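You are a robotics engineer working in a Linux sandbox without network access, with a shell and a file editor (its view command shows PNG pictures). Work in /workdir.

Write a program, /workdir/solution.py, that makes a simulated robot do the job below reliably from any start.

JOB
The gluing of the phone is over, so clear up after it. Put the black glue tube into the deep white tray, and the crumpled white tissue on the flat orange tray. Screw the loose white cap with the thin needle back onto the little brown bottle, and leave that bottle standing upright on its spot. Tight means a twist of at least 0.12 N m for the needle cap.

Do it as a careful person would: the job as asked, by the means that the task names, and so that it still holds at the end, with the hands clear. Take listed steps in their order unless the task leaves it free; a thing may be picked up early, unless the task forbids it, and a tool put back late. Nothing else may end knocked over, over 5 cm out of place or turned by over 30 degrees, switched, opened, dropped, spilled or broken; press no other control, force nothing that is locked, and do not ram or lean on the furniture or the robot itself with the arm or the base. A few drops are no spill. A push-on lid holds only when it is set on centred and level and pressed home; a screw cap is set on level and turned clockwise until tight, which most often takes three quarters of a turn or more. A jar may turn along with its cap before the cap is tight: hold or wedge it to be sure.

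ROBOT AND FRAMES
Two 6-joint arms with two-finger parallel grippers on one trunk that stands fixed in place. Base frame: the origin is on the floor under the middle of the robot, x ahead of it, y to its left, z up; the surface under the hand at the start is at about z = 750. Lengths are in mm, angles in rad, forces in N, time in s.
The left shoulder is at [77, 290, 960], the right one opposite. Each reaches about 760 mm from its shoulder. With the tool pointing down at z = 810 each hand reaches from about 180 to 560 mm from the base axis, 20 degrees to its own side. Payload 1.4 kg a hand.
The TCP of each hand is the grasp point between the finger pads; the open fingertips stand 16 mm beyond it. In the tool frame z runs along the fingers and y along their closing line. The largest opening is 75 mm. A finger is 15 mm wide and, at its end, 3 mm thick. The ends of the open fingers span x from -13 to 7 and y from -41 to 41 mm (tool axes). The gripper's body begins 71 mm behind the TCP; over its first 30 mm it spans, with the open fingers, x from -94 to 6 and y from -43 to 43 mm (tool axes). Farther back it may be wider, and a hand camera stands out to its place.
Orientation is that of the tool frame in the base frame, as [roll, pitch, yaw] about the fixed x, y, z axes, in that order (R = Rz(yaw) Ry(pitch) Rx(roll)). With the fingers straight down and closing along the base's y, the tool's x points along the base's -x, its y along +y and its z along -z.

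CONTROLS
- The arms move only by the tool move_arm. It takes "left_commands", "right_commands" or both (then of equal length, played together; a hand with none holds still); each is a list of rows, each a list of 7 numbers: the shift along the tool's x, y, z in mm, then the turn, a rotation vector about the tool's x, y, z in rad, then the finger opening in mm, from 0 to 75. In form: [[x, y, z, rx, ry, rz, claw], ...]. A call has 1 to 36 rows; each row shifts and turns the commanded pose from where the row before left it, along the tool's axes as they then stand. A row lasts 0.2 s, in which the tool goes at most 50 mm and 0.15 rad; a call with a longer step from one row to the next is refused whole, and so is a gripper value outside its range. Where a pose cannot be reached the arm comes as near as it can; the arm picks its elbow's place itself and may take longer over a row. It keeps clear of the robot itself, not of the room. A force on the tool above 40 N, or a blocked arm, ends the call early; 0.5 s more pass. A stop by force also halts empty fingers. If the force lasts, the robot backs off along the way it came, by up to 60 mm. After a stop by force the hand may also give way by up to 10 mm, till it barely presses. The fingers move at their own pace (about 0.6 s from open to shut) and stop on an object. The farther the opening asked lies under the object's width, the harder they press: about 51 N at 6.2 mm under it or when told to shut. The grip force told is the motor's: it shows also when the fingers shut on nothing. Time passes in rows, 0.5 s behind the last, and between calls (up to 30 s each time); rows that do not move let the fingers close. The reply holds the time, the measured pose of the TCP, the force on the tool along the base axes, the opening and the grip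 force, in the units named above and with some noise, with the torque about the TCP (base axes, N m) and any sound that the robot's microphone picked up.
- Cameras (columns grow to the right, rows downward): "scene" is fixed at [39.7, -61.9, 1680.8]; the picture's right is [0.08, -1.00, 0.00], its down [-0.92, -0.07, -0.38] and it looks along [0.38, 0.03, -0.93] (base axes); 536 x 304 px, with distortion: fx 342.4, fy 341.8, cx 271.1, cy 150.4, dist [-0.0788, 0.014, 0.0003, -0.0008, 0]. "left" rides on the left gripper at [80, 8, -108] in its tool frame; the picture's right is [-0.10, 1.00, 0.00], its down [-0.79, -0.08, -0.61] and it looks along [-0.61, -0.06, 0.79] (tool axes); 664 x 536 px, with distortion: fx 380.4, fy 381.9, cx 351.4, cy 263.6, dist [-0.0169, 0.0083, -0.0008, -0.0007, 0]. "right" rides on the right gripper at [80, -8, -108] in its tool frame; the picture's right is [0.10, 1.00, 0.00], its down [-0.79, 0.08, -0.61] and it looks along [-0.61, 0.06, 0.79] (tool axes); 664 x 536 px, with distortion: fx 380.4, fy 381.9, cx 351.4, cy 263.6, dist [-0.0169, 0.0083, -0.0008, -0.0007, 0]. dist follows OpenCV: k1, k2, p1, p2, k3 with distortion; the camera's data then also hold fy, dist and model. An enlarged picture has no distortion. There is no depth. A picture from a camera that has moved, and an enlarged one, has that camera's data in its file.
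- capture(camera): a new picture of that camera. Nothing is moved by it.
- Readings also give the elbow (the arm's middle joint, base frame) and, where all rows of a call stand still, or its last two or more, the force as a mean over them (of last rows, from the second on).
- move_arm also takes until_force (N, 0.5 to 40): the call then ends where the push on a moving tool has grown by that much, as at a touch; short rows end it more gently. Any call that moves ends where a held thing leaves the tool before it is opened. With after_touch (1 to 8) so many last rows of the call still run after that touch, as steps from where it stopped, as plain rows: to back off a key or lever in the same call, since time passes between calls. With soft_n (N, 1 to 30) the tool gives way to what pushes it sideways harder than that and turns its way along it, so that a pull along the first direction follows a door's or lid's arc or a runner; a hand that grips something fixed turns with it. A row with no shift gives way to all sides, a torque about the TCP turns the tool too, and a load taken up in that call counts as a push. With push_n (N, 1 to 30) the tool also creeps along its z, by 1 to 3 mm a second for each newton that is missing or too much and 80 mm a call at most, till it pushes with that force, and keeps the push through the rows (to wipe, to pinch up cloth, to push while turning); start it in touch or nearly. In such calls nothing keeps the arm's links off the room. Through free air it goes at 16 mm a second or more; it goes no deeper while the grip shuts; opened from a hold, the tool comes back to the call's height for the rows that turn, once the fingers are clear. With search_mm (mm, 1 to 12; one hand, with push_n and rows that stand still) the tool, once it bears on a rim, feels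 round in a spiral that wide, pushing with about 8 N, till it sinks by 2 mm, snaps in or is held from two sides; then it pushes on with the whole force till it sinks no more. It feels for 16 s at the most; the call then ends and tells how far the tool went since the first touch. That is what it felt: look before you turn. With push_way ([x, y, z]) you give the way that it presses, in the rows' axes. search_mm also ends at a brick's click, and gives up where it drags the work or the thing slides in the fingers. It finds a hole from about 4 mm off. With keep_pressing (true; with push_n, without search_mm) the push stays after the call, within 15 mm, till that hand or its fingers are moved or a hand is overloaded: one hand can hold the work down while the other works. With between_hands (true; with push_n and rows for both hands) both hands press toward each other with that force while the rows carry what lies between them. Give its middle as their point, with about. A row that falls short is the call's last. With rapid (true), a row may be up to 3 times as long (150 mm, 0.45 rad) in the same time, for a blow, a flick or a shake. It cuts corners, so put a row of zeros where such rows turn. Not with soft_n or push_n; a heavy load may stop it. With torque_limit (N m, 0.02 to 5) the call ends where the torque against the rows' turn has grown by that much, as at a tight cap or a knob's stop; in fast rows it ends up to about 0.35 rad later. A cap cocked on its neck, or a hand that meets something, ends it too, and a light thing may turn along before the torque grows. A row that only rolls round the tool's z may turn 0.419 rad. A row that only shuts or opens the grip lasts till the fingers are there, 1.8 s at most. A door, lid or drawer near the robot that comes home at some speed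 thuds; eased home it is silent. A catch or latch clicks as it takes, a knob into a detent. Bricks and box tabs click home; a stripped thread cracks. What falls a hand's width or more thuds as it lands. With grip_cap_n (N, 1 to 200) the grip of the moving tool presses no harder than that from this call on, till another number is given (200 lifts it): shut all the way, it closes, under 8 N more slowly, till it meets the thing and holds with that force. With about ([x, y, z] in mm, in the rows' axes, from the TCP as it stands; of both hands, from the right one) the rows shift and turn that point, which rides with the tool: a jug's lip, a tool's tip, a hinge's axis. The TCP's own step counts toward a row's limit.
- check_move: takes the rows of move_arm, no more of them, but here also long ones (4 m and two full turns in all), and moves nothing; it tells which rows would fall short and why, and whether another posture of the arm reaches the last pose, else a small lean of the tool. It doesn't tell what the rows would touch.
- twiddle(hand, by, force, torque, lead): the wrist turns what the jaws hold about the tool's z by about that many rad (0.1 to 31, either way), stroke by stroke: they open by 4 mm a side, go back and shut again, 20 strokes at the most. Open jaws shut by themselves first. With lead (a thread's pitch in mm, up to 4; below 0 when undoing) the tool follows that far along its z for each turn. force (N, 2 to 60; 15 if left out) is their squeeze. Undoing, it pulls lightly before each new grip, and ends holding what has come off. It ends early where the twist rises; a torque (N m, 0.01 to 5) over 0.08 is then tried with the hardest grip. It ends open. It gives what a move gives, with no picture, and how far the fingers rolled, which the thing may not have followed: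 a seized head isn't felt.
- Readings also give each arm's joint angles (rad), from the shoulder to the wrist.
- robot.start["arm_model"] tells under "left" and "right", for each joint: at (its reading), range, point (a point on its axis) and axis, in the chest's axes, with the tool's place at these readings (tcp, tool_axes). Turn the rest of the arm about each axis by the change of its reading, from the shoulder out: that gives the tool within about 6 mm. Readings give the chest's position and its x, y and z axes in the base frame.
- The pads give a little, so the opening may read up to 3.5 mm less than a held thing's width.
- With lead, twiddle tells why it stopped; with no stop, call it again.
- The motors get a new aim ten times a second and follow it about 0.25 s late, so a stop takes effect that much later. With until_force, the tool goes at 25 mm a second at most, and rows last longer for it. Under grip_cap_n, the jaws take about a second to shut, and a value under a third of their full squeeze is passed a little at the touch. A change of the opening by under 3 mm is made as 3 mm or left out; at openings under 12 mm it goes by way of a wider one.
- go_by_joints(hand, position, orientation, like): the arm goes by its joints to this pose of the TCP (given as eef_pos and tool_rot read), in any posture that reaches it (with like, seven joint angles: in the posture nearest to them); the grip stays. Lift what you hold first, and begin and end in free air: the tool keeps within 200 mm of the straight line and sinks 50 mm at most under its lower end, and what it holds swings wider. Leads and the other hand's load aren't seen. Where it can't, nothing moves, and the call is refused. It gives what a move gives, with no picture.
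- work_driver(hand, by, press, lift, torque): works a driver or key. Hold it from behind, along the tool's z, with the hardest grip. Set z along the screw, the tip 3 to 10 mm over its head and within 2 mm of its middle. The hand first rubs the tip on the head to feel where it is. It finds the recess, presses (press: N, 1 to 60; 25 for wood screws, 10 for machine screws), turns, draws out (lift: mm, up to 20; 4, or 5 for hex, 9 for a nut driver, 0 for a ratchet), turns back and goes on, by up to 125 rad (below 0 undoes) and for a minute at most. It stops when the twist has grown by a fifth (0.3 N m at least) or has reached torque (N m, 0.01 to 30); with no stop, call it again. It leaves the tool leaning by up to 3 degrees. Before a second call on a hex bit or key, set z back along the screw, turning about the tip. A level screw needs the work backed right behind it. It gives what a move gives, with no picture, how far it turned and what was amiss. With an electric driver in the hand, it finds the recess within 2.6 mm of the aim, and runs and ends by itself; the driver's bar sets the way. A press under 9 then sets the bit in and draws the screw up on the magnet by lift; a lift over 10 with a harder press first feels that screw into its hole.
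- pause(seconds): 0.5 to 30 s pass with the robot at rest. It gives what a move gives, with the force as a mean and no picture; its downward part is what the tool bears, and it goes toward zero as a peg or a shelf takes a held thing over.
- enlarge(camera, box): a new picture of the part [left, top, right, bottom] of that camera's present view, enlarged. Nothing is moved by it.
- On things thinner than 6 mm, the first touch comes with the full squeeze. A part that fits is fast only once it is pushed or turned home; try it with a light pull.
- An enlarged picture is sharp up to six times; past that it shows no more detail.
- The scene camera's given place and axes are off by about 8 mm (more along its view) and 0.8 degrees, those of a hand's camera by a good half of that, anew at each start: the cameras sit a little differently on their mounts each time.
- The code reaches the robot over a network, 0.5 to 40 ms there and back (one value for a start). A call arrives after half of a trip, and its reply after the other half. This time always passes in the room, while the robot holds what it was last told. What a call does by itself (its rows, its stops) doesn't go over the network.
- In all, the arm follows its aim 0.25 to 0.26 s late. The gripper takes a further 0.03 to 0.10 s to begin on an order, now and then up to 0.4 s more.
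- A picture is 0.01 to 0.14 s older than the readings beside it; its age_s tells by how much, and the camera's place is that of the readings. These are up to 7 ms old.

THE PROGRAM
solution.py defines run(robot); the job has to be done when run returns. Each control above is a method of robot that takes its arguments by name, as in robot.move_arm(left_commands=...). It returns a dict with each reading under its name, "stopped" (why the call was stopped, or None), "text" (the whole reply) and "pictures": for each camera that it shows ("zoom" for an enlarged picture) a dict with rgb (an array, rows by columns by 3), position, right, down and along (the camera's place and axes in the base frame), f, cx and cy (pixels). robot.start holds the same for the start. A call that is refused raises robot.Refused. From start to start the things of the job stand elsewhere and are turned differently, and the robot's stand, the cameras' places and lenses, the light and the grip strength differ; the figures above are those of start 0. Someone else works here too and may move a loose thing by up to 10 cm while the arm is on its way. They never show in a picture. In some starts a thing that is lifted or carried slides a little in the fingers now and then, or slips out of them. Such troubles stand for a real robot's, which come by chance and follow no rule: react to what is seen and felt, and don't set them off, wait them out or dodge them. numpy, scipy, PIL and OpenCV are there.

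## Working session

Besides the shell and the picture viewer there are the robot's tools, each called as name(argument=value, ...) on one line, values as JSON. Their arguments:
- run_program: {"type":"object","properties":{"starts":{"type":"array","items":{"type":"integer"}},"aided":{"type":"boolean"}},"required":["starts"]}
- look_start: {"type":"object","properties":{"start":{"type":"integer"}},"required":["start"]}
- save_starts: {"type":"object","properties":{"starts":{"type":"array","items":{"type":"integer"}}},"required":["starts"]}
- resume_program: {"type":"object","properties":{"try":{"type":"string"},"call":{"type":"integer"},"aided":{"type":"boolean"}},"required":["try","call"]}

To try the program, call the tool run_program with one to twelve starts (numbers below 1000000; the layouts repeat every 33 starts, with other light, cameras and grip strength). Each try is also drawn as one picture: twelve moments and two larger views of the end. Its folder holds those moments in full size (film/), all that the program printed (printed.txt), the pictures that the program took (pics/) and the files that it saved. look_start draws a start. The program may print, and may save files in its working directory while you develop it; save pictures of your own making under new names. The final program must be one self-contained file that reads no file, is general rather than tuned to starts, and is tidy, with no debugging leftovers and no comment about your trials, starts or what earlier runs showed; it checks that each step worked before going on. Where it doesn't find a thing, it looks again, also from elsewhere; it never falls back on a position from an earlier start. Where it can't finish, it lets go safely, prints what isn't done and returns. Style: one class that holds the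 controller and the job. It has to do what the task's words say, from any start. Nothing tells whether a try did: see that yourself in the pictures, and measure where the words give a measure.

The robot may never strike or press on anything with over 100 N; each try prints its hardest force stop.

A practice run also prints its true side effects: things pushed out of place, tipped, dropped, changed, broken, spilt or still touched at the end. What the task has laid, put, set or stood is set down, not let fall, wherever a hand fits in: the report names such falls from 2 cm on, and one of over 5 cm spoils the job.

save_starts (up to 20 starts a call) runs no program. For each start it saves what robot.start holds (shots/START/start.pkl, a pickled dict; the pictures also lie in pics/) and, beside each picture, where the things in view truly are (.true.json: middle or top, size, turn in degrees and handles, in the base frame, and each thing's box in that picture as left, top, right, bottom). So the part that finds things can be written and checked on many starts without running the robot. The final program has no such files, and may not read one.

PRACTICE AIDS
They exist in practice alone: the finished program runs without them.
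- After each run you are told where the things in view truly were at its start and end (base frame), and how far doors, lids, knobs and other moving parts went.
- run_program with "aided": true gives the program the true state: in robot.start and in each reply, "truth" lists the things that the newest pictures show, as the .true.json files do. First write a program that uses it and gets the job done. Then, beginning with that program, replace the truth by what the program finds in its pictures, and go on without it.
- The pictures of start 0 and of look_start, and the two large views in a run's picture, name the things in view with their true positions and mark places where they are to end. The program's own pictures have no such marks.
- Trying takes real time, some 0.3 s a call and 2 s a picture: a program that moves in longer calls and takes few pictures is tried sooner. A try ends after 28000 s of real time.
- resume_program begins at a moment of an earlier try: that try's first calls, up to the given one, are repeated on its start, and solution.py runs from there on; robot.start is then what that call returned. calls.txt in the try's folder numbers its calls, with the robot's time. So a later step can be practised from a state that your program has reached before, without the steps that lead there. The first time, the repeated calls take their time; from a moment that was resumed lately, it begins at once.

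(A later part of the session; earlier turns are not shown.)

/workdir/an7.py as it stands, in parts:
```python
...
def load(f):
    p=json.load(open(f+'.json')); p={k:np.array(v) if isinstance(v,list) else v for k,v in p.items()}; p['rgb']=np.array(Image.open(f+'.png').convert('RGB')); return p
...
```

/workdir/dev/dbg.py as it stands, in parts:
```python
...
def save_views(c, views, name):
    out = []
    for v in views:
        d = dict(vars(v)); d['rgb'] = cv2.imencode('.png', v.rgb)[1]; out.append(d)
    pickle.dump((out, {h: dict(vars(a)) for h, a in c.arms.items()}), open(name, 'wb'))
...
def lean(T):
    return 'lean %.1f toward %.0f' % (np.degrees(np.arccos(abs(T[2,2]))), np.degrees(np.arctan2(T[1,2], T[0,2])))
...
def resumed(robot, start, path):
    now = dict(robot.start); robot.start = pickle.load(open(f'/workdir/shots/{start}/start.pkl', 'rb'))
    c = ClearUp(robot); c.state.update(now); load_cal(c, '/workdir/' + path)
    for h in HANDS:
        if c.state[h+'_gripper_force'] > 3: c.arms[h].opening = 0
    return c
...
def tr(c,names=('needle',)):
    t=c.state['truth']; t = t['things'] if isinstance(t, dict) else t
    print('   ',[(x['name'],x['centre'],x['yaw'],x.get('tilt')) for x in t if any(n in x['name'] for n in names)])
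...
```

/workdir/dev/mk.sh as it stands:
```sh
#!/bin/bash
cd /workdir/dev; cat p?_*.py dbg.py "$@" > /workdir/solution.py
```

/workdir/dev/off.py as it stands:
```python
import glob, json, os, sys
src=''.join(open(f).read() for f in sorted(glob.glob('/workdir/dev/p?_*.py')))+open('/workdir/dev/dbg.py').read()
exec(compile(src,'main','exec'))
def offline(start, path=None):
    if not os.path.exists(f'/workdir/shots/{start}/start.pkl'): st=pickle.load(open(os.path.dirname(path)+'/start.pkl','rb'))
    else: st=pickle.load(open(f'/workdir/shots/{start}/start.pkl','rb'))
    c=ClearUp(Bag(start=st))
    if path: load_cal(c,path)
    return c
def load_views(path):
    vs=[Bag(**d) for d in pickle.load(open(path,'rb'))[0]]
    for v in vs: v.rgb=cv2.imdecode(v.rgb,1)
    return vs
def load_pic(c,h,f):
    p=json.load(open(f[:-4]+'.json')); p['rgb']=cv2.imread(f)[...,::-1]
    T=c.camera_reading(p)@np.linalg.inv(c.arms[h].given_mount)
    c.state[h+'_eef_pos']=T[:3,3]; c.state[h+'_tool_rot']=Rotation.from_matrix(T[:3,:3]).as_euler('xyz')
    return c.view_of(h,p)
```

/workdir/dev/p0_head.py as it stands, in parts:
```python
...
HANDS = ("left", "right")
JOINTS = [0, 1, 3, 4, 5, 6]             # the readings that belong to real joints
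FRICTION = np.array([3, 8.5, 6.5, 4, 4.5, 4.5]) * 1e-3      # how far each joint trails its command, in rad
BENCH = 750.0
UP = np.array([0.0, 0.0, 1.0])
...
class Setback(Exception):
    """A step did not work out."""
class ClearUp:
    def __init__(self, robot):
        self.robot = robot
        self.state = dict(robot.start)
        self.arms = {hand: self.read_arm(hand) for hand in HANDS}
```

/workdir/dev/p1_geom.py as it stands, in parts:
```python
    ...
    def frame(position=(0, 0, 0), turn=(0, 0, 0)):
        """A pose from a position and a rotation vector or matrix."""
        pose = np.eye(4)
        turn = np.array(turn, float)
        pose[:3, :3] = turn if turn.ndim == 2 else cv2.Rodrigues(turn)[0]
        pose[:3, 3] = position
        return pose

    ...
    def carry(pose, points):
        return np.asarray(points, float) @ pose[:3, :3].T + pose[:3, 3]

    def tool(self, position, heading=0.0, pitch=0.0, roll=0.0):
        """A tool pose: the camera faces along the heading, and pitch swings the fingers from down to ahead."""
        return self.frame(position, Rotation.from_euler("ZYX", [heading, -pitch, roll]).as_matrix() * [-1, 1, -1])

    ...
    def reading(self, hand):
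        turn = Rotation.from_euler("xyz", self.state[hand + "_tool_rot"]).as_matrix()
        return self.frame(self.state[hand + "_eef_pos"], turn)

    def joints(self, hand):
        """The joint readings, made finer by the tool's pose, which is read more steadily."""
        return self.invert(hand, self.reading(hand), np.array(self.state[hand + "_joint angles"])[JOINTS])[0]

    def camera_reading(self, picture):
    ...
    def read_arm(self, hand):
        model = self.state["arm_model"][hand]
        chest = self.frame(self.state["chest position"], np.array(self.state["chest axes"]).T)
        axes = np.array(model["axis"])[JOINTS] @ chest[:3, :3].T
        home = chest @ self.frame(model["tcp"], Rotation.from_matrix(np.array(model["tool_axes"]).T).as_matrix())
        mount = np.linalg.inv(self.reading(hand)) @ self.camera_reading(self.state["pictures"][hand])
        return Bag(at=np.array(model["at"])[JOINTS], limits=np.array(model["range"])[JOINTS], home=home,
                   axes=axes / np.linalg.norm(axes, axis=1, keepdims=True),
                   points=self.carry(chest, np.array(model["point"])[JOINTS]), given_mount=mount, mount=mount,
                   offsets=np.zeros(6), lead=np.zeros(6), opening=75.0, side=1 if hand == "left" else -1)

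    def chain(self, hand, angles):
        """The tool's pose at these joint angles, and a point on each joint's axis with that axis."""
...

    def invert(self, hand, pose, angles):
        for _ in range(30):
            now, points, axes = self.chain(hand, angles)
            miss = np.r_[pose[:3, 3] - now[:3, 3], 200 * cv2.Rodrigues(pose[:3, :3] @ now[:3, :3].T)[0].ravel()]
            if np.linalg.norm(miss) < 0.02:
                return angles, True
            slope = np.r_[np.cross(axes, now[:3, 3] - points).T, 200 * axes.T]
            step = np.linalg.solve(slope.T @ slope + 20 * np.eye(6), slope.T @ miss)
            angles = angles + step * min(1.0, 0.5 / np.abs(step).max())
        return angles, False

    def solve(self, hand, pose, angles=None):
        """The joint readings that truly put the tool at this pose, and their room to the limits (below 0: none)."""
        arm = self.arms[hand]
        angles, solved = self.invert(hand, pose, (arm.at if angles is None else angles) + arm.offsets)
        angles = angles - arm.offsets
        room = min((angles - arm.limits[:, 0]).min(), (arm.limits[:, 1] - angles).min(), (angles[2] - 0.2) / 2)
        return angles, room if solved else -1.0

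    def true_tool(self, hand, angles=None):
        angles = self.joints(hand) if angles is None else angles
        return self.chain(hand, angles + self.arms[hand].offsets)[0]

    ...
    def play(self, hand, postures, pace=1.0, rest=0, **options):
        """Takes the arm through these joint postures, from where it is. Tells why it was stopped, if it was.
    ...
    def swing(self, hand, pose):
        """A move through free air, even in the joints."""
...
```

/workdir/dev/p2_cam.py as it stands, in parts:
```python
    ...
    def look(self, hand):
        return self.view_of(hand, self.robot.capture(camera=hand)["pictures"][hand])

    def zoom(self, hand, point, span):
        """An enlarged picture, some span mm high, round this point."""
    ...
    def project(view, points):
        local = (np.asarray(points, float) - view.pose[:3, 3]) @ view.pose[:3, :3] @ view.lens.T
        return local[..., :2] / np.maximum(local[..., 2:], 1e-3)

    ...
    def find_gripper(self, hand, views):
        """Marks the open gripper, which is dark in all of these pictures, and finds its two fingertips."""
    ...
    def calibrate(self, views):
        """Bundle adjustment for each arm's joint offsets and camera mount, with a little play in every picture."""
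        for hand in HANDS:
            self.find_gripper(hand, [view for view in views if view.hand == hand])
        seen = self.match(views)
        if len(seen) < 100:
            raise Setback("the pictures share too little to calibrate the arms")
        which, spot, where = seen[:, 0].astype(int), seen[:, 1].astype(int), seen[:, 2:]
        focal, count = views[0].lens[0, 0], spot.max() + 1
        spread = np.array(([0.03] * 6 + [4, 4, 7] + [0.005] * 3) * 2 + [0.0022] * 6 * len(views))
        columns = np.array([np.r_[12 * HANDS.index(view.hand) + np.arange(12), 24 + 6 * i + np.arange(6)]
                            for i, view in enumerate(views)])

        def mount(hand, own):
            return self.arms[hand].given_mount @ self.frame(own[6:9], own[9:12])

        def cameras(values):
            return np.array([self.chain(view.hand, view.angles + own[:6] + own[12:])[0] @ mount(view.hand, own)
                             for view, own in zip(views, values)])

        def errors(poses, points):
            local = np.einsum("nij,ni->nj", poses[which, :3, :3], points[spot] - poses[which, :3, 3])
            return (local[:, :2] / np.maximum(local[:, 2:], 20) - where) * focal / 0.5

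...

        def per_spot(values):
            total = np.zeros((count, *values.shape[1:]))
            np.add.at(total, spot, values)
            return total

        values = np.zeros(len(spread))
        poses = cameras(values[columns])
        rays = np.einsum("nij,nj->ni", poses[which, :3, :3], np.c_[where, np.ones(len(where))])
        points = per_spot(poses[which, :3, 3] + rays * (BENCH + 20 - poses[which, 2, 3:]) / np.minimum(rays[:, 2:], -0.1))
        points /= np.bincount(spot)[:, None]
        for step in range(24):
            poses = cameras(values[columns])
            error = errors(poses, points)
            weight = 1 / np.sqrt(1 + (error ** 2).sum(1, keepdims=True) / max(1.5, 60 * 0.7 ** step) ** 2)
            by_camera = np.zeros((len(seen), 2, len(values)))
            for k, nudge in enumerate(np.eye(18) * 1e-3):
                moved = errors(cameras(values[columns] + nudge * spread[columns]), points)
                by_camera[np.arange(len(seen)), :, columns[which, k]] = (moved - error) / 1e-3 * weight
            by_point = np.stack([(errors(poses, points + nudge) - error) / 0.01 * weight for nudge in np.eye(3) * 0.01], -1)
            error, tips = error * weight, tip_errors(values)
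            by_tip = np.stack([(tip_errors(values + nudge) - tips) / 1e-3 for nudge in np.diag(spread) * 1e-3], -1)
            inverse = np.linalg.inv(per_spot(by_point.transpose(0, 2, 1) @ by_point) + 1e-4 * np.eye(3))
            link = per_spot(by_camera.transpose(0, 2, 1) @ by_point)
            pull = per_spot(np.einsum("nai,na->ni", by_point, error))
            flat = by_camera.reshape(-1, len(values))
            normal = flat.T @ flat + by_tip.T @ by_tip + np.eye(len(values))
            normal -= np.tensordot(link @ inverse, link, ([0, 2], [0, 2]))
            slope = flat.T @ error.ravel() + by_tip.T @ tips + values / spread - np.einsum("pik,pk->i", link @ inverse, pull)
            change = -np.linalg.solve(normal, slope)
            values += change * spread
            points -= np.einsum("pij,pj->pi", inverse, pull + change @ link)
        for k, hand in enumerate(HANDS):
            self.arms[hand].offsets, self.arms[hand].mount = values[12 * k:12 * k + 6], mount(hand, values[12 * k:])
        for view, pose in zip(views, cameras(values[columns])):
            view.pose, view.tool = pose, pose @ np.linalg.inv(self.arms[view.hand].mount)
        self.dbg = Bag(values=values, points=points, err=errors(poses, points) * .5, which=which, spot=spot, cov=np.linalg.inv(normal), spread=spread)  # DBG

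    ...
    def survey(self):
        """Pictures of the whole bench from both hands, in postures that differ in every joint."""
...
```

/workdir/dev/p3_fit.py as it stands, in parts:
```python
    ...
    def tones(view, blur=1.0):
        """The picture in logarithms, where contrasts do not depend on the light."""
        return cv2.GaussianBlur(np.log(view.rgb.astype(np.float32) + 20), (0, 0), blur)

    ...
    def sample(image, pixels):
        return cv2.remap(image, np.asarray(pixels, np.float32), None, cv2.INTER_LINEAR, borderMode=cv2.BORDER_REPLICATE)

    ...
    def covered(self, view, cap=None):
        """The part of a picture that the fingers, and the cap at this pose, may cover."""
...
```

```bash
cd /workdir; cat > /tmp/ba2.py <<'EOF'
exec(open('/workdir/dev/off.py').read())
prep=pickle.load(open('/tmp/prep.pkl','rb'))
def loads(c,hand,angles):
    pose,P,A=c.chain(hand,angles)
    cs=np.array([(P[1]+P[2])/2,(P[2]+P[3])/2,P[4],P[5],c.carry(pose,[-44,0,-95])])
    m=np.array([1.47,.98,.47,.40,.72]); first=[0,0,1,2,3,4]
    return np.array([A[j]@np.cross(cs[first[j]:]-P[j],[0,0,-9.81e-3]).T@m[first[j]:] for j in range(6)])
def ba(c,views,seen,prior_flex,flex_sd,back,back_sd,play=.0022,extra=None,off_sd=[.03]*6):
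    # per arm: 6 offsets, 6 mount, 6 flex, 1 backlash
    N=19
    which, spot, where = seen[:, 0].astype(int), seen[:, 1].astype(int), seen[:, 2:]
    focal, count = views[0].lens[0, 0], spot.max() + 1
    spread = np.array((list(off_sd) + [4, 4, 7] + [0.005] * 3+list(flex_sd)+[back_sd]) * 2 + [play] * 6 * len(views))
    columns = np.array([np.r_[N * HANDS.index(view.hand) + np.arange(N), 2*N + 6 * i + np.arange(6)] for i, view in enumerate(views)])
    for v in views: v.load=loads(c,v.hand,v.angles)
    def mount(hand, own): return c.arms[hand].given_mount @ c.frame(own[6:9], own[9:12])
    def ang(a,load,own): return a+own[:6]+(prior_flex+own[12:18])*load+(back+own[18])*np.tanh(load/.1)
    def cameras(values):
        return np.array([c.chain(view.hand, ang(view.angles,view.load,own)+own[N:])[0] @ mount(view.hand, own) for view, own in zip(views, values)])
    def errors(poses, points):
        local = np.einsum("nij,ni->nj", poses[which, :3, :3], points[spot] - poses[which, :3, 3])
        return (local[:, :2] / np.maximum(local[:, 2:], 20) - where) * focal / 0.5
    def tip_errors(values):
        found = []
        for k, hand in enumerate(HANDS):
            for point, ray in c.arms[hand].tips:
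                local = c.carry(np.linalg.inv(mount(hand, values[N * k:])), point)
                found += list((local[:2] / local[2] - ray) * focal / 0.3)
        return np.array(found)
    def per_spot(values):
        total = np.zeros((count, *values.shape[1:])); np.add.at(total, spot, values); return total
    values = np.zeros(len(spread)); poses = cameras(values[columns])
    rays = np.einsum("nij,nj->ni", poses[which, :3, :3], np.c_[where, np.ones(len(where))])
    points = per_spot(poses[which, :3, 3] + rays * (BENCH + 20 - poses[which, 2, 3:]) / np.minimum(rays[:, 2:], -0.1)); points /= np.bincount(spot)[:, None]
    for step in range(18):
        poses = cameras(values[columns]); error = errors(poses, points)
        weight = 1 / np.sqrt(1 + (error ** 2).sum(1, keepdims=True) / max(1.5, 60 * 0.7 ** step) ** 2)
        by_camera = np.zeros((len(seen), 2, len(values)))
        for k, nudge in enumerate(np.eye(N+6) * 1e-3):
            moved = errors(cameras(values[columns] + nudge * spread[columns]), points)
            by_camera[np.arange(len(seen)), :, columns[which, k]] = (moved - error) / 1e-3 * weight
        by_point = np.stack([(errors(poses, points + nudge) - error) / 0.01 * weight for nudge in np.eye(3) * 0.01], -1)
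        error, tips = error * weight, tip_errors(values)
        by_tip = np.stack([(tip_errors(values + nudge) - tips) / 1e-3 for nudge in np.diag(spread) * 1e-3], -1)
        inverse = np.linalg.inv(per_spot(by_point.transpose(0, 2, 1) @ by_point) + 1e-4 * np.eye(3))
        link = per_spot(by_camera.transpose(0, 2, 1) @ by_point)
        pull = per_spot(np.einsum("nai,na->ni", by_point, error))
        flat = by_camera.reshape(-1, len(values))
        normal = flat.T @ flat + by_tip.T @ by_tip + np.eye(len(values))
        normal -= np.tensordot(link @ inverse, link, ([0, 2], [0, 2]))
        slope = flat.T @ error.ravel() + by_tip.T @ tips + values / spread - np.einsum("pik,pk->i", link @ inverse, pull)
        change = -np.linalg.solve(normal, slope); values += change * spread
        points -= np.einsum("pij,pj->pi", inverse, pull + change @ link)
    def cam(hand,a):
        own=values[N*HANDS.index(hand):]; return c.chain(hand,ang(a,loads(c,hand,a),own))[0]@mount(hand,own)
    return Bag(values=values,sd=np.sqrt(np.diag(np.linalg.inv(normal)))*spread,cam=cam,N=N,points=points,err=errors(poses,points)*.5,spot=spot,which=which,play=values[2*N:].reshape(-1,6))
def setup(s):
    c=offline(s); vs=load_views(f'runs/018_start{s}/survey.pkl')
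    for v in vs: v.tool=c.true_tool(v.hand,v.angles); v.pose=v.tool@c.arms[v.hand].mount
    for h in HANDS: c.find_gripper(h,[v for v in vs if v.hand==h])
    return c,vs
def report(s,r):
    for k,h in enumerate(HANDS):
        o=r.values[r.N*k:]; sd=r.sd[r.N*k:]
        print(s,h,'off',np.degrees(o[:6]),'flex',o[13:17]*1e3,'+-',sd[13:17]*1e3,'back %.1f+-%.1f'%(o[18]*1e3,sd[18]*1e3))
    print('   play rms',r.play.std(0)*1e3)
    print('   ',*[h[0]+str(((r.cam(h,a)@rel)[:3,3]-b).round(1)) for h,a,rel,b in prep[s][0]])
if __name__=='__main__':
  for s in prep:
    c,vs=setup(s)
    if s==0: print(np.array([loads(c,v.hand,v.angles) for v in vs[2:11]]))
    r=ba(c,vs,prep[s][1],np.zeros(6),[1e-6,.004,.004,.02,.02,1e-6],0,.003); report(s,r)
EOF
python /tmp/ba2.py
```

```text
[[ 0.    3.18  5.42  0.27 -0.01  0.  ]
 [ 0.    6.26  6.05  0.92 -0.12  0.  ]
 [ 0.    8.42  5.22  0.08  0.15  0.  ]
 [ 0.    7.92  6.2   1.06  0.14  0.  ]
 [ 0.   10.21  5.06 -0.08 -0.2   0.  ]
 [ 0.   11.21  5.77  0.66  0.01  0.  ]
 [ 0.   10.06  5.22  0.08 -0.08 -0.  ]
 [ 0.    5.8   5.58  0.53  0.2   0.  ]
 [ 0.    4.27  6.29  1.16 -0.21  0.  ]]
0 left off [-0.56  0.1   1.2   0.17 -0.49  0.44] flex [ 0.58 -0.56  7.92 10.84] +- [ 0.46  2.4   3.35 10.98] back 1.9+-1.7
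0 right off [ 0.12  0.26  0.91 -0.13  0.07 -2.09] flex [ 0.89 -1.18 11.21  7.96] +- [ 0.49  2.49  3.5  11.1 ] back 2.8+-1.7
   play rms [1.12 0.76 0.69 0.54 0.97 0.78]
    r[-8.6 -0.4 -7.8] r[-9.  -0.4 -7.6] r[-8.9 -0.5 -7.5] l[-9.6 -0.2 -8.8]
1 left off [ 0.18  0.22 -0.17 -1.68  0.08 -1.86] flex [0.75 1.46 1.12 9.6 ] +- [ 0.46  2.6   3.8  11.14] back 2.9+-1.8
1 right off [-1.12  0.04  0.69 -1.53 -2.72 -3.98] flex [ 0.92  0.17  7.26 10.35] +- [ 0.46  2.48  3.45 11.17] back 2.0+-1.7
   play rms [1.49 0.63 0.64 0.51 1.07 0.86]
    r[-2.  -0.6 -7.9] r[-1.  -1.2 -8. ] r[-0.8 -0.8 -7.5] r[ 0.3 -0.9 -8. ] l[ 0.7 -0.3 -7.8] l[ 2.5  0.  -7.3]
2 left off [-0.04 -0.43  0.55  0.02 -0.3  -0.  ] flex [ 0.66  1.39  5.24 18.97] +- [ 0.46  2.62  3.99 11.87] back 1.6+-1.8
2 right off [-0.01  0.02  0.88  0.48  1.1   0.85] flex [ 0.48 -0.42  8.13 10.37] +- [ 0.46  2.37  3.25 10.92] back 1.3+-1.7
   play rms [1.32 0.68 0.46 0.58 1.01 0.93]
    r[-8.7 -3.6 -5.8] r[-9.1 -2.4 -6. ] r[-9.1 -1.9 -5.6] r[-9.2 -2.3 -6.2] l[-6.6  0.4 -6.3] l[-6.1  1.2 -6.2]
3 left off [-1.11  0.18  0.53  1.84  1.86  1.39] flex [ 0.76 -0.22  8.36 10.6 ] +- [ 0.44  2.5   3.63 11.39] back 3.3+-1.8
3 right off [ 1.18 -0.03  0.31 -1.91 -0.76 -0.46] flex [0.55 0.96 4.54 7.24] +- [ 0.42  2.38  3.29 10.85] back 2.3+-1.7
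   play rms [1.35 0.5  0.51 0.54 1.05 0.93]
    r[-4.   8.  -6.8] r[-3.7  7.8 -6.9] r[-3.3  8.3 -6.7] r[-1.6  8.1 -6.8] l[-1.7 11.  -7.9] l[-1.6 11.2 -7.1]
14 left off [-1.06 -0.11  0.26 -2.09 -0.21  1.06] flex [1.11 1.92 4.16 8.54] +- [ 0.41  2.38  3.3  10.58] back 1.8+-1.7
14 right off [ 0.65 -0.02  0.12 -3.8  -0.6  -4.49] flex [1.27 0.39 5.12 1.31] +- [ 0.4   2.29  3.13 10.61] back 2.1+-1.7
   play rms [1.64 0.62 0.77 0.63 1.21 0.84]
    r[  4.3   5.5 -10.1] r[  4.8   5.4 -10. ] l[ 6.1  5.6 -9.3]
22 left off [ 0.21  0.16  0.61 -0.29 -1.11  1.01] flex [ 1.13 -0.08  8.49 13.21] +- [ 0.43  2.49  3.58 11.03] back 1.7+-1.7
22 right off [-1.8   0.08  0.98  1.52 -1.83  0.83] flex [ 1.13 -0.3  10.09  5.25] +- [ 0.46  2.56  3.77 10.84] back 2.6+-1.7
   play rms [1.96 0.87 0.79 0.88 1.38 1.01]
    r[-11.   -5.1  -8.9] r[-13.   -7.   -9.9] r[-12.3  -5.5 -10. ] l[ -9.5  -4.2 -10.7] l[ -9.8  -5.5 -10.8]
```

```bash
cd /workdir; cat > /tmp/ba3.py <<'EOF'
__name__='x'
exec(open('/tmp/ba2.py').read())
X=[];Y=[];L=[]
for s in prep:
    c,vs=setup(s)
    r=ba(c,vs,prep[s][1],np.array([.9,.9,.9,8,8,8])*1e-3,[1e-6,.0001,.0001,.001,.001,1e-6],.0023,.0003,off_sd=[.02,.007,.007,.03,.03,.04]); report(s,r)
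    for i in list(range(3,11))+list(range(12,20)):
        X.append(np.sign(vs[i].angles-vs[i-1].angles)); Y.append(r.play[i]); L.append(vs[i].load)
    n=np.bincount(r.spot); e=np.sqrt(np.bincount(r.spot,(r.err**2).sum(1))/n); ok=(e<0.7)&(n>=4); P=r.points[ok]
    P=P[(P[:,2]>725)&(P[:,2]<790)]
    print('    hist',np.histogram(P[:,2],np.arange(730,764,2))[0])
X=np.array(X);Y=np.array(Y)
print((X*Y).mean(0)*1e3, Y.std(0)*1e3)
EOF
python /tmp/ba3.py
```

```text
0 left off [-0.53 -0.02  0.21  0.62 -0.45  0.43] flex [-0.01  0.   -0.1   0.03] +- [0.1  0.1  0.93 0.99] back 0.0+-0.3
0 right off [ 0.1   0.17  0.09  0.17  0.05 -2.09] flex [0.01 0.   0.27 0.01] +- [0.1  0.1  0.93 0.99] back 0.0+-0.3
   play rms [1.18 0.71 0.85 0.67 0.98 0.75]
    r[-7.5 -0.2 -6.3] r[-7.4 -0.6 -6. ] r[-7.5 -0.2 -6. ] l[-10.    0.2  -8.5]
    hist [0 0 0 0 1 3 5 3 3 0 0 2 0 2 2 2]
1 left off [ 0.17  0.05 -0.09 -1.6   0.06 -1.85] flex [ 0.   -0.01 -0.64  0.1 ] +- [0.1  0.1  0.94 0.99] back 0.0+-0.3
1 right off [-1.09  0.06  0.1  -1.26 -2.7  -4.01] flex [ 0.01 -0.   -0.18  0.05] +- [0.1  0.1  0.93 0.99] back 0.0+-0.3
   play rms [1.53 0.68 0.77 0.79 1.17 0.83]
    r[-1.1 -0.1 -6.7] r[ 0.  -0.7 -6.8] r[ 0.2 -0.3 -6.3] r[ 0.5 -0.7 -7.1] l[ 0.1  0.7 -7.1] l[ 1.3  0.9 -7.1]
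    hist [0 0 0 1 4 5 3 4 0 1 3 0 0 3 1 2]
2 left off [-0.01 -0.36  0.09  0.29 -0.3  -0.07] flex [-0.02  0.   -0.2   0.11] +- [0.1  0.1  0.94 1.  ] back 0.0+-0.3
2 right off [-0.12 -0.17  0.06  0.78  1.12  0.84] flex [-0.02 -0.   -0.12  0.01] +- [0.1  0.1  0.93 0.99] back -0.0+-0.3
   play rms [1.33 0.81 0.55 0.63 1.01 0.97]
    r[-8.  -4.2 -4.8] r[-7.9 -3.1 -4.8] r[-8.1 -2.3 -4.4] r[-7.8 -2.7 -4.6] l[-6.6  0.1 -6.3] l[-6.2  0.5 -6.2]
    hist [ 0  0  0  0  1  4  5  4 11  4  2  2  0  1  3  0]
3 left off [-1.08  0.11  0.07  2.04  1.85  1.41] flex [-0.    0.    0.05  0.11] +- [0.1  0.1  0.94 0.99] back 0.1+-0.3
3 right off [ 1.17 -0.17 -0.01 -1.62 -0.75 -0.46] flex [-0.02 -0.   -0.37  0.02] +- [0.1  0.1  0.93 0.99] back -0.0+-0.3
   play rms [1.37 0.55 0.65 0.65 1.12 0.94]
    r[-3.3  8.2 -5.7] r[-2.9  7.9 -5.6] r[-2.7  8.5 -5.4] r[-1.5  8.  -5.8] l[-1.8 10.5 -7. ] l[-1.7 10.4 -5.9]
    hist [0 0 0 0 4 0 0 1 3 3 3 3 5 1 7 2]
14 left off [-1.02  0.06  0.24 -1.94 -0.22  1.04] flex [ 0.02  0.   -0.39  0.01] +- [0.1  0.1  0.93 0.99] back -0.0+-0.3
14 right off [ 0.6   0.1  -0.14 -3.73 -0.63 -4.52] flex [ 0.03 -0.01 -0.45 -0.09] +- [0.1  0.1  0.92 0.99] back -0.1+-0.3
   play rms [1.64 0.77 0.78 0.82 1.13 0.87]
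    r[ 5.   5.1 -9.3] r[ 5.3  5.6 -8.8] l[ 5.8  5.4 -9.2]
    hist [1 1 5 6 7 7 4 0 3 2 0 2 1 2 1 3]
22 left off [ 0.2   0.16  0.05 -0.07 -1.14  1.01] flex [ 0.02 -0.   -0.08  0.05] +- [0.1  0.1  0.93 0.99] back 0.0+-0.3
22 right off [-1.78  0.25  0.23  1.91 -1.81  0.82] flex [ 0.02  0.    0.15 -0.01] +- [0.1  0.1  0.94 0.99] back 0.0+-0.3
   play rms [1.95 0.96 0.8  0.93 1.36 1.01]
    r[-10.8  -4.9  -7.2] r[-12.   -6.6  -8.5] r[-11.7  -5.   -8.5] l[-9.  -4.6 -9.2] l[-9.2 -5.9 -9.4]
    hist [0 0 2 0 1 2 1 1 1 1 4 2 3 3 0 2]
[-1.25 -0.12  0.14  0.06 -0.33  0.11] [1.54 0.79 0.68 0.75 1.14 0.84]
```

```bash
cd /workdir; python - <<'EOF'
import re
def sub(f,a,b,n=1):
    s=open(f).read(); assert a in s,(f,a); open(f,'w').write(s.replace(a,b) if n==0 else s.replace(a,b,n))
sub('dev/p0_head.py','FRICTION = np.array([3, 8.5, 6.5, 4, 4.5, 4.5]) * 1e-3      # how far each joint trails its command, in rad\n',
'''FRICTION = np.array([4.5, 8.5, 6.5, 4, 4.5, 4.5]) * 1e-3    # how far each joint trails its command, in rad
FLEX = np.array([0.9, 0.9, 0.9, 8, 8, 8]) * 1e-3            # how far each gives unread under a load, in rad / N m
BACKLASH = 0.0022                       # half the free play of a joint, in rad
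MASSES = np.array([1.47, 0.98, 0.47, 0.40, 0.72])           # of the links from the upper arm to the gripper, in kg
''')
sub('dev/p1_geom.py','''        """The joint readings, made finer by the tool's pose, which is read more steadily."""
        return self.invert(hand, self.reading(hand), np.array(self.state[hand + "_joint angles"])[JOINTS])[0]
''','''        """The joint readings, made finer by the tool's pose. The first joint bears no weight and lags by its play."""
        arm = self.arms[hand]
        angles = self.invert(hand, self.reading(hand), np.array(self.state[hand + "_joint angles"])[JOINTS])[0]
        angles[0] = arm.swivel = np.clip(arm.swivel, angles[0] - BACKLASH, angles[0] + BACKLASH)
        return angles
''')
sub('dev/p1_geom.py','offsets=np.zeros(6), lead=np.zeros(6), opening=75.0, side','offsets=np.zeros(6), lead=np.zeros(6), swivel=model["at"][0], opening=75.0,\n                   side')
sub('dev/p1_geom.py','''    def invert(self''','''    def sag(self, hand, angles):
        """How far the arm's own weight turns each joint beyond its reading."""
        pose, points, axes = self.chain(hand, angles)
        middles = np.array([points[1:3].mean(0), points[2:4].mean(0), points[4], points[5], self.carry(pose, [-44, 0, -95])])
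        levers = np.cross(axes[:, None], middles - points[:, None])[..., 2]
        loads = -9.81e-3 * np.triu(levers, -1) @ MASSES
        return FLEX * loads + BACKLASH * np.tanh(loads / 0.1)

    def invert(self''')
sub('dev/p1_geom.py','angles = angles - arm.offsets\n','angles = angles - arm.offsets - self.sag(hand, angles - arm.offsets)\n')
sub('dev/p1_geom.py','self.chain(hand, angles + self.arms[hand].offsets)[0]','self.chain(hand, angles + self.arms[hand].offsets + self.sag(hand, angles))[0]')
sub('dev/p2_cam.py','''spread = np.array(([0.03] * 6 + [4, 4, 7] + [0.005] * 3) * 2 + [0.0022] * 6 * len(views))''',
 '''spread = np.array(([0.02, 0.005, 0.005, 0.03, 0.03, 0.04, 4, 4, 7] + [0.005] * 3) * 2 + [0.0013] * 6 * len(views))
        sagged = [view.angles + self.sag(view.hand, view.angles) for view in views]''')
sub('dev/p2_cam.py','''self.chain(view.hand, view.angles + own[:6] + own[12:])[0] @ mount(view.hand, own)
                             for view, own in zip(views, values)])''','''self.chain(view.hand, angles + own[:6] + own[12:])[0] @ mount(view.hand, own)
                             for view, angles, own in zip(views, sagged, values)])''')
sub('dev/p2_cam.py','for step in range(24)','for step in range(18)')
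EOF
cat > /tmp/recal.py <<'EOF'
exec(open('/workdir/dev/off.py').read())
prep=pickle.load(open('/tmp/prep.pkl','rb'))
os.makedirs('cal',exist_ok=True)
for s in prep:
    c=offline(s); vs=load_views(f'runs/018_start{s}/survey.pkl')
    for i,v in enumerate(vs):
        if i>=2: v.angles[0]-=BACKLASH*np.sign(v.angles[0]-(vs[i-1].angles[0] if i not in (2,11) else (vs[0].angles[0] if i==2 else -0.15)))
        v.tool=c.true_tool(v.hand,v.angles); v.pose=v.tool@c.arms[v.hand].mount
    t=time.time(); c.calibrate(vs); save_views(c,vs,f'cal/{s}.pkl')
    print(s,round(time.time()-t,1),c.dbg.values[24:].reshape(-1,6).std(0)*1e3,np.median(np.abs(c.dbg.err)))
    for h,a,rel,b in prep[s][0]:
        p=c.true_tool(h,a)@c.arms[h].mount@rel; print('    ',h,p[:3,3]-b,lean(p))
EOF
python /tmp/recal.py
cat > /tmp/mos.py <<'EOF'
exec(open('/workdir/dev/off.py').read())
def mosaic(c,vs,z,step=1.5):
    xs,ys=np.arange(800,120,-step),np.arange(450,-450,-step)
    G=np.stack([*np.meshgrid(xs,ys,indexing='ij'),np.full((len(xs),len(ys)),z)],-1)
    L=[]
    for v in vs:
        px=c.project(v,G).astype(np.float32); ok=cv2.remap(c.arms[v.hand].free.astype(np.uint8),px,None,cv2.INTER_NEAREST)>0
        ok&=np.linalg.norm(G-v.pose[:3,3],axis=2)<620
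        im=c.sample(c.tones(v,.6),px); im[~ok]=np.nan; L.append(im)
    L=np.array(L)
    for _ in range(3):
        M=np.nanmedian(L,0); L-=np.nanmedian((L-M)[:,::4,::4],axis=(1,2),keepdims=True)
    return np.nanmedian(L,0)
import warnings; warnings.simplefilter('ignore')
ims=[]
for s in (0,1,3,22):
    c=offline(s,f'cal/{s}.pkl'); M=mosaic(c,load_views(f'cal/{s}.pkl'),755.)
    ims.append(np.clip(np.nan_to_num(np.exp(M)-20)*1.2,0,255).astype(np.uint8))
cv2.imwrite('/tmp/s.png',np.vstack([np.hstack(ims[:2]),np.hstack(ims[2:])])[...,::-1])
EOF
python /tmp/mos.py
```

```text
0 10.2 [0.73 0.6  0.62 0.51 0.66 0.6 ] 0.16874195955332155
     right [-7.41 -0.11 -5.87] lean 0.4 toward 4
     right [-7.41 -0.47 -5.71] lean 0.9 toward -45
     right [-7.35 -0.16 -5.59] lean 0.7 toward 36
     left [-10.63  -0.62  -7.67] lean 0.9 toward 20
1 8.8 [0.64 0.56 0.66 0.59 0.72 0.53] 0.15246504565718538
     right [-1.11  0.16 -6.76] lean 0.5 toward -20
     right [-0.03 -0.28 -6.78] lean 0.9 toward -49
     right [ 0.1  -0.09 -6.36] lean 0.3 toward 20
     right [ 0.42 -0.47 -7.17] lean 0.5 toward -68
     left [-0.45  0.09 -6.98] lean 0.5 toward 46
     left [ 0.55  0.32 -6.91] lean 1.0 toward 51
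2 12.4 [0.67 0.59 0.45 0.46 0.66 0.5 ] 0.15557906437683555
     right [-7.96 -4.05 -4.87] lean 0.4 toward 5
     right [-7.95 -2.87 -4.75] lean 0.9 toward -46
     right [-8.05 -2.25 -4.51] lean 0.5 toward 29
     right [-7.71 -2.5  -4.53] lean 0.1 toward -51
     left [-7.26 -0.86 -6.43] lean 0.5 toward 23
     left [-6.65 -0.49 -6.19] lean 0.9 toward 38
3 9.0 [0.51 0.42 0.53 0.51 0.66 0.68] 0.1628993122846878
     right [-3.18  8.62 -5.4 ] lean 0.6 toward -23
     right [-2.88  8.37 -5.3 ] lean 1.0 toward -38
     right [-2.64  8.81 -5.17] lean 0.4 toward 2
     right [-1.48  8.38 -5.57] lean 0.5 toward -80
     left [-2.02 10.06 -6.1 ] lean 0.5 toward 21
     left [-1.91 10.   -5.29] lean 0.8 toward 34
14 11.6 [0.79 0.61 0.66 0.65 0.86 0.55] 0.16892082032876793
     right [ 5.38  5.4  -9.51] lean 0.9 toward -23
     right [ 5.78  5.7  -9.05] lean 0.6 toward -10
     left [ 6.25  4.76 -9.16] lean 0.8 toward 41
22 8.4 [0.77 0.71 0.66 0.72 0.88 0.62] 0.1617913109456922
     right [-11.16  -4.26  -6.37] lean 1.1 toward -11
     right [-12.19  -5.72  -7.74] lean 1.5 toward -18
     right [-12.09  -4.41  -7.67] lean 1.0 toward 9
     left [-9.59 -5.43 -8.58] lean 1.0 toward 16
     left [-9.85 -6.86 -8.76] lean 1.3 toward 30
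```

View /tmp/s.png

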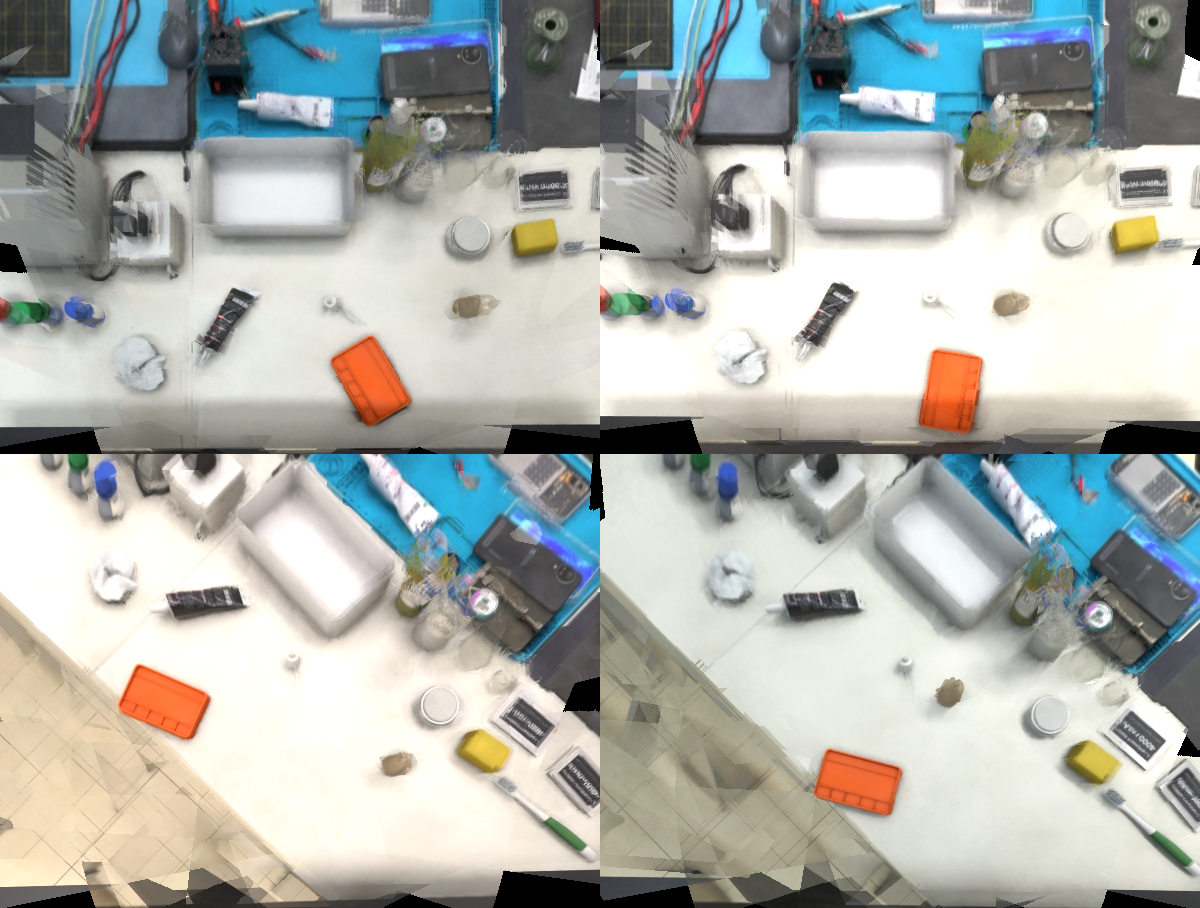

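```bash
cd /workdir; cat > dev/p4_find.py <<'EOF'
    # ---------------------------------------------------------------- finding things from above

    def top_view(self, views, height, middle=(460, 0), half=(350, 480), step=2.0):
        """The pictures laid onto a level this high above the bench, as tones against the bench's own."""
        corner = np.array(middle[:2], float) - half
        xs, ys = (np.arange(0, 2 * half[k], step) + corner[k] for k in (0, 1))
        grid = np.stack([*np.meshgrid(xs, ys), np.full((len(ys), len(xs)), self.bench + height)], -1)
        layers = []
        for view in views:
            pixels = self.project(view, grid).astype(np.float32)
            free = self.arms[view.hand].free & ~self.covered(view)
            seen = cv2.remap(free.astype(np.uint8), pixels, None, cv2.INTER_NEAREST) > 0
            seen &= np.linalg.norm(grid - view.pose[:3, 3], axis=2) < 620
            if seen.sum() > 200:
                layers.append(np.ma.array(self.sample(self.tones(view, 0.6), pixels), mask=np.dstack([~seen] * 3)))
        if not layers:
            raise Setback("the place is in no picture")
        layers = np.ma.array(layers)
        for _ in range(3):
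            few = layers[:, ::4, ::4]
            layers -= np.ma.median((few - np.ma.median(few, 0)).reshape(len(few), -1, 3), 1).filled(0)[:, None, None]
        tones = np.ma.median(layers, 0)
        seen, grey = ~np.ma.getmaskarray(tones)[..., 0], tones.filled(0).mean(2)
        counts, levels = np.histogram(grey[seen], np.arange(4.0, 5.8, 0.02))
        usual = levels[ndimage.gaussian_filter1d(counts * 1.0, 4).argmax()]
        tones = (tones - np.ma.median(tones[seen & (np.abs(grey - usual) < 0.1)], 0)).filled(0).astype(np.float32)
        return Bag(tones=tones, grey=tones.mean(2), seen=seen, corner=corner, step=step)

EOF
sed -i 's/        self.state = dict(robot.start)/        self.state = dict(robot.start)\n        self.bench = BENCH/' dev/p0_head.py
cat > /tmp/mos.py <<'EOF'
exec(open('/workdir/dev/off.py').read())
rows=[]
def show(a): return np.clip(a,0,255).astype(np.uint8).transpose(1,0,*range(2,a.ndim))[::-1,::-1]
for s in (2,14,22):
    c=offline(s,f'cal/{s}.pkl'); c.bench=743; t=time.time(); T=c.top_view(load_views(f'cal/{s}.pkl'),12); print(time.time()-t)
    t=T.tones; blue=t[...,2]-t[...,0]
    g=T.grey; fine=np.abs(g-cv2.GaussianBlur(g,(0,0),1.5))
    rows.append(np.hstack([show(np.exp(t)*190),show(np.dstack([128+blue*1000]*3)),show(np.dstack([fine*6000]*3))]))
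cv2.imwrite('/tmp/s.png',np.vstack(rows)[...,::-1])
EOF
python /tmp/mos.py
```

```text
1.7643415927886963
3.065871477127075
2.207472085952759
```

View /tmp/s.png

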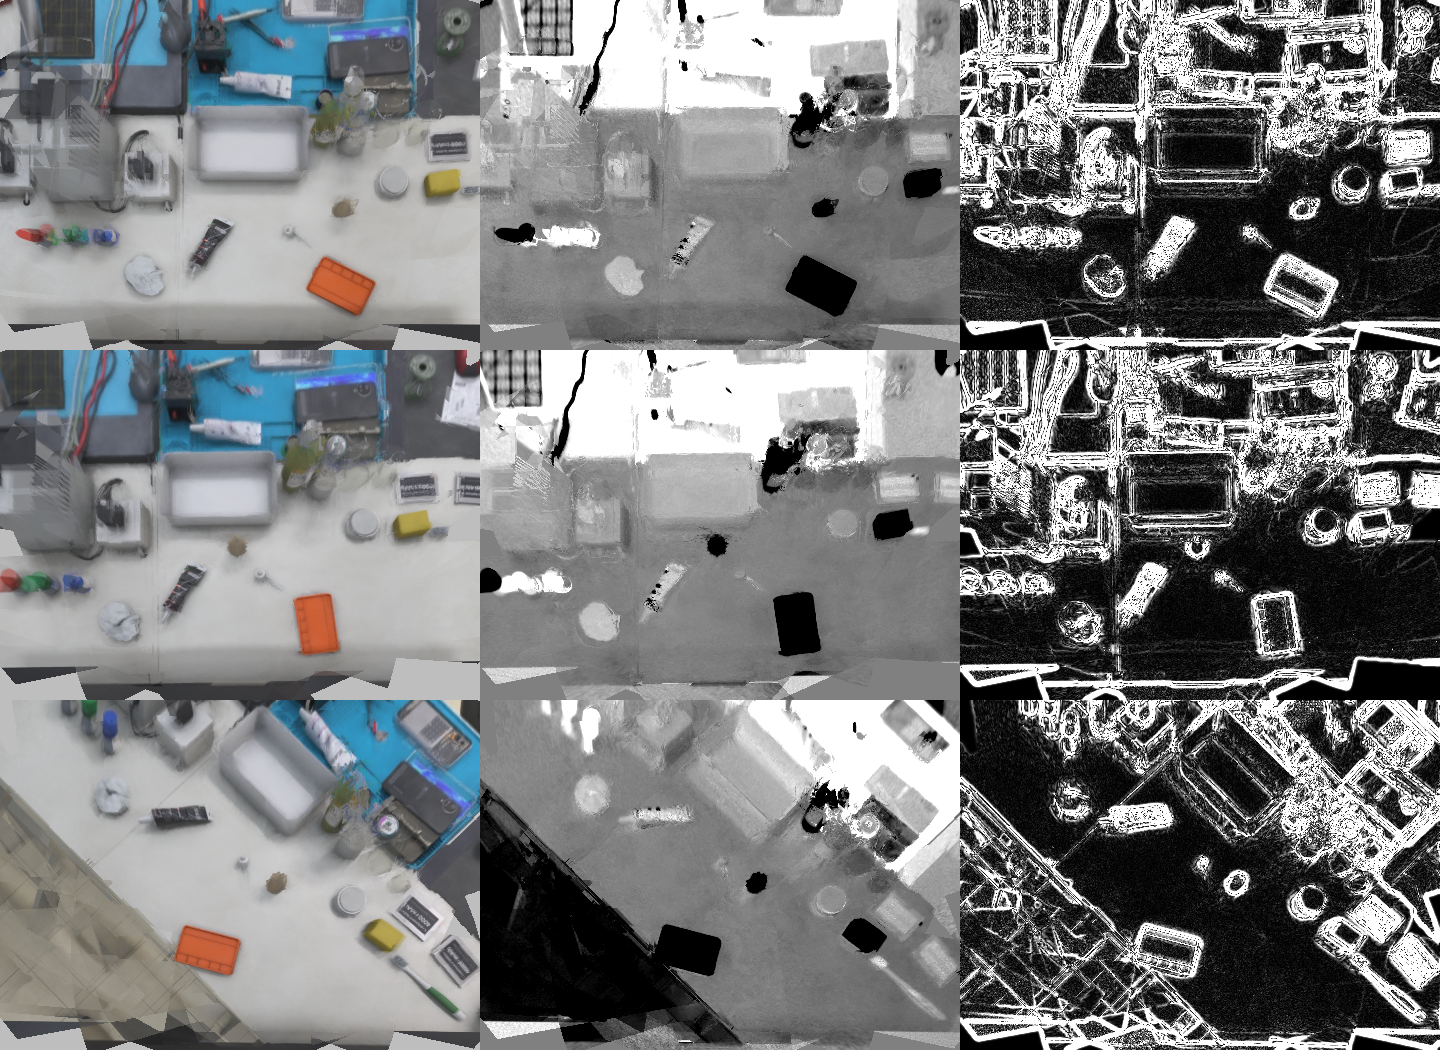

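```bash
cd /workdir; python - <<'EOF'
import json,glob
for s in (0,3):
    seen=set()
    for f in sorted(glob.glob(f'shots/{s}/pics/*.true.json')):
        for t in json.load(open(f))['things']:
            if any(k in t['name'] for k in ('tissue','tube','tray')) and (t['name'],'top' in t) not in seen:
                seen.add((t['name'],'top' in t)); print({k:v for k,v in t.items() if k!='box'})
EOF
cat > dev/e14.py <<'EOF'
def run(robot):
    c=resumed(robot,0,'cal/0.pkl'); c.bench=743; h='left'; out=[]
    for name,pos,hd in (('tissue',[252,240],0),('tube',[316,108],-64)):
        for k,(dh,p,up,back) in enumerate(((0,0,110,-20),(70,35,70,25),(-50,45,70,25))):
            a=np.radians(hd+dh)
            try: c.swing(h,c.tool([pos[0]-back*np.cos(a),pos[1]-back*np.sin(a),743+up],a,np.radians(p))); c.play(h,[],rest=1)
            except Setback as e: print(e); continue
            v=c.look(h); out.append(v); z=c.zoom(h,np.array([*pos,753]),130); cv2.imwrite(f'{name}{k}.png',z.rgb[...,::-1]); tr(c,('tissue','tube'))
    for pos,hd,p in (([490,33,743+130],0,10),([510,33,743+100],-90,0),([511,20,743+100],-70,20)):
        try: c.swing(h,c.tool(pos,np.radians(hd),np.radians(p))); c.play(h,[],rest=1); out.append(c.look(h))
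        except Setback as e: print(e)
    save_views(c,out,'near.pkl')
EOF
dev/mk.sh e14.py
```

```text
{'name': 'black glue tube', 'centre': [321.0, 116.0, 760.0], 'size': [26.0, 39.0, 139.0], 'yaw': -154.0, 'tilt': 84, 'foot_top_z': [737.0, 783.0]}
{'name': 'white tray', 'top': [521.0, 33.0, 753.0], 'size': [200.0, 112.0], 'yaw': 90.0}
{'name': 'crumpled tissue', 'centre': [262.0, 240.0, 758.0], 'corners': [[229.0, 237.0, 758.0], [243.0, 208.0, 758.0], [302.0, 246.0, 758.0], [270.0, 279.0, 756.0]], 'top_z': 770.0}
{'name': 'silicone parts tray', 'centre': [238.0, -104.0, 755.0], 'size': [118.0, 76.0, 11.0], 'yaw': 30.0, 'tilt': 0, 'foot_top_z': [750.0, 761.0]}
{'name': 'cap of the black glue tube', 'centre': [270.0, 146.0, 766.0], 'size': [14.0, 12.0, 27.0], 'yaw': -154.0, 'tilt': 84, 'foot_top_z': [757.0, 775.0]}
{'name': 'black glue tube', 'centre': [592.0, 137.0, 760.0], 'size': [26.0, 39.0, 139.0], 'yaw': 161.0, 'tilt': 84, 'foot_top_z': [737.0, 783.0]}
{'name': 'white tray', 'top': [654.0, -38.0, 753.0], 'size': [200.0, 112.0], 'yaw': -139.0}
{'name': 'crumpled tissue', 'centre': [638.0, 267.0, 758.0], 'corners': [[613.0, 289.0, 758.0], [602.0, 258.0, 758.0], [671.0, 243.0, 758.0], [671.0, 289.0, 756.0]], 'top_z': 770.0}
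{'name': 'silicone parts tray', 'centre': [442.0, 196.0, 755.0], 'size': [118.0, 76.0, 11.0], 'yaw': 65.0, 'tilt': 0, 'foot_top_z': [750.0, 761.0]}
{'name': 'cap of the black glue tube', 'centre': [577.0, 195.0, 766.0], 'size': [14.0, 12.0, 27.0], 'yaw': 161.0, 'tilt': 84, 'foot_top_z': [757.0, 775.0]}
```

resume_program(try="009_start0", call=58, aided=true)

```text
start 0: the program crashed; ended at 76 s after 4 calls; force stops 0; side effects: none; picture: runs/019_start0/film.png
truly, at the start (base frame, mm): black glue tube middle [321.0, 116.0, 760.0], turned -154.0 degrees; white tray top [521.0, 33.0, 753.0], turned 90.0 degrees; crumpled tissue middle [262.0, 240.0, 758.0]; silicone parts tray middle [238.0, -104.0, 755.0], turned 30.0 degrees; needle bottle middle [347.0, -251.0, 774.0], turned 59.0 degrees; cap of the black glue tube middle [270.0, 146.0, 766.0], turned -154.0 degrees; lid middle [538.0, -173.0, 860.0], turned -90.0 degrees; power supply plug middle [455.0, 225.0, 783.0], turned 90.0 degrees; alcohol pad tin middle [455.0, -255.0, 757.0], turned 90.0 degrees; needle cap middle [345.0, -63.0, 763.0], turned 93.0 degrees; lid middle [340.0, 320.0, 782.0], turned 90.0 degrees; alcohol bottle middle [538.0, -173.0, 806.0], turned -90.0 degrees; lid middle [552.0, -114.0, 831.0], turned -90.0 degrees; cleaning sponge middle [450.0, -350.0, 761.0]; solder paste jar middle [340.0, 320.0, 767.0], turned 90.0 degrees; big plastic cup middle [550.0, -239.0, 785.0], turned 90.0 degrees
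truly, at the end (base frame, mm): black glue tube middle [321.0, 116.0, 760.0], turned -154.0 degrees; crumpled tissue middle [262.0, 240.0, 758.0]; silicone parts tray middle [238.0, -104.0, 755.0], turned 30.0 degrees; lid middle [340.0, 320.0, 782.0], turned 90.0 degrees; cap of the black glue tube middle [270.0, 146.0, 766.0], turned -154.0 degrees; needle cap middle [345.0, -63.0, 763.0], turned 93.0 degrees; solder paste jar middle [340.0, 320.0, 767.0], turned 90.0 degrees; lid middle [340.0, 380.0, 782.0], turned 90.0 degrees; solder mask jar middle [340.0, 380.0, 767.0], turned 90.0 degrees; power supply plug middle [455.0, 225.0, 783.0], turned 90.0 degrees; lid middle [340.0, 440.0, 782.0], turned 90.0 degrees; power supply mains cord middle [481.0, 270.0, 763.0]; lid middle [552.0, -114.0, 831.0], turned -90.0 degrees; lid middle [538.0, -173.0, 860.0], turned -90.0 degrees; tip cleaner jar middle [340.0, 440.0, 767.0], turned 90.0 degrees; flux bottle middle [552.0, -114.0, 791.0], turned -90.0 degrees
Traceback (most recent call last):
  File "solution.py", line 689, in run
    v=c.look(h); out.append(v); z=c.zoom(h,np.array([*pos,753]),130); cv2.imwrite(f'{name}{k}.png',z.rgb[...,::-1]); tr(c,('tissue','tube'))
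                                                                                                                     ~~^^^^^^^^^^^^^^^^^^^^^
  File "solution.py", line 670, in tr
    print('   ',[(x['name'],x['centre'],x['yaw'],x.get('tilt')) for x in t if any(n in x['name'] for n in names)])
                                        ~^^^^^^^
KeyError: 'yaw'
```

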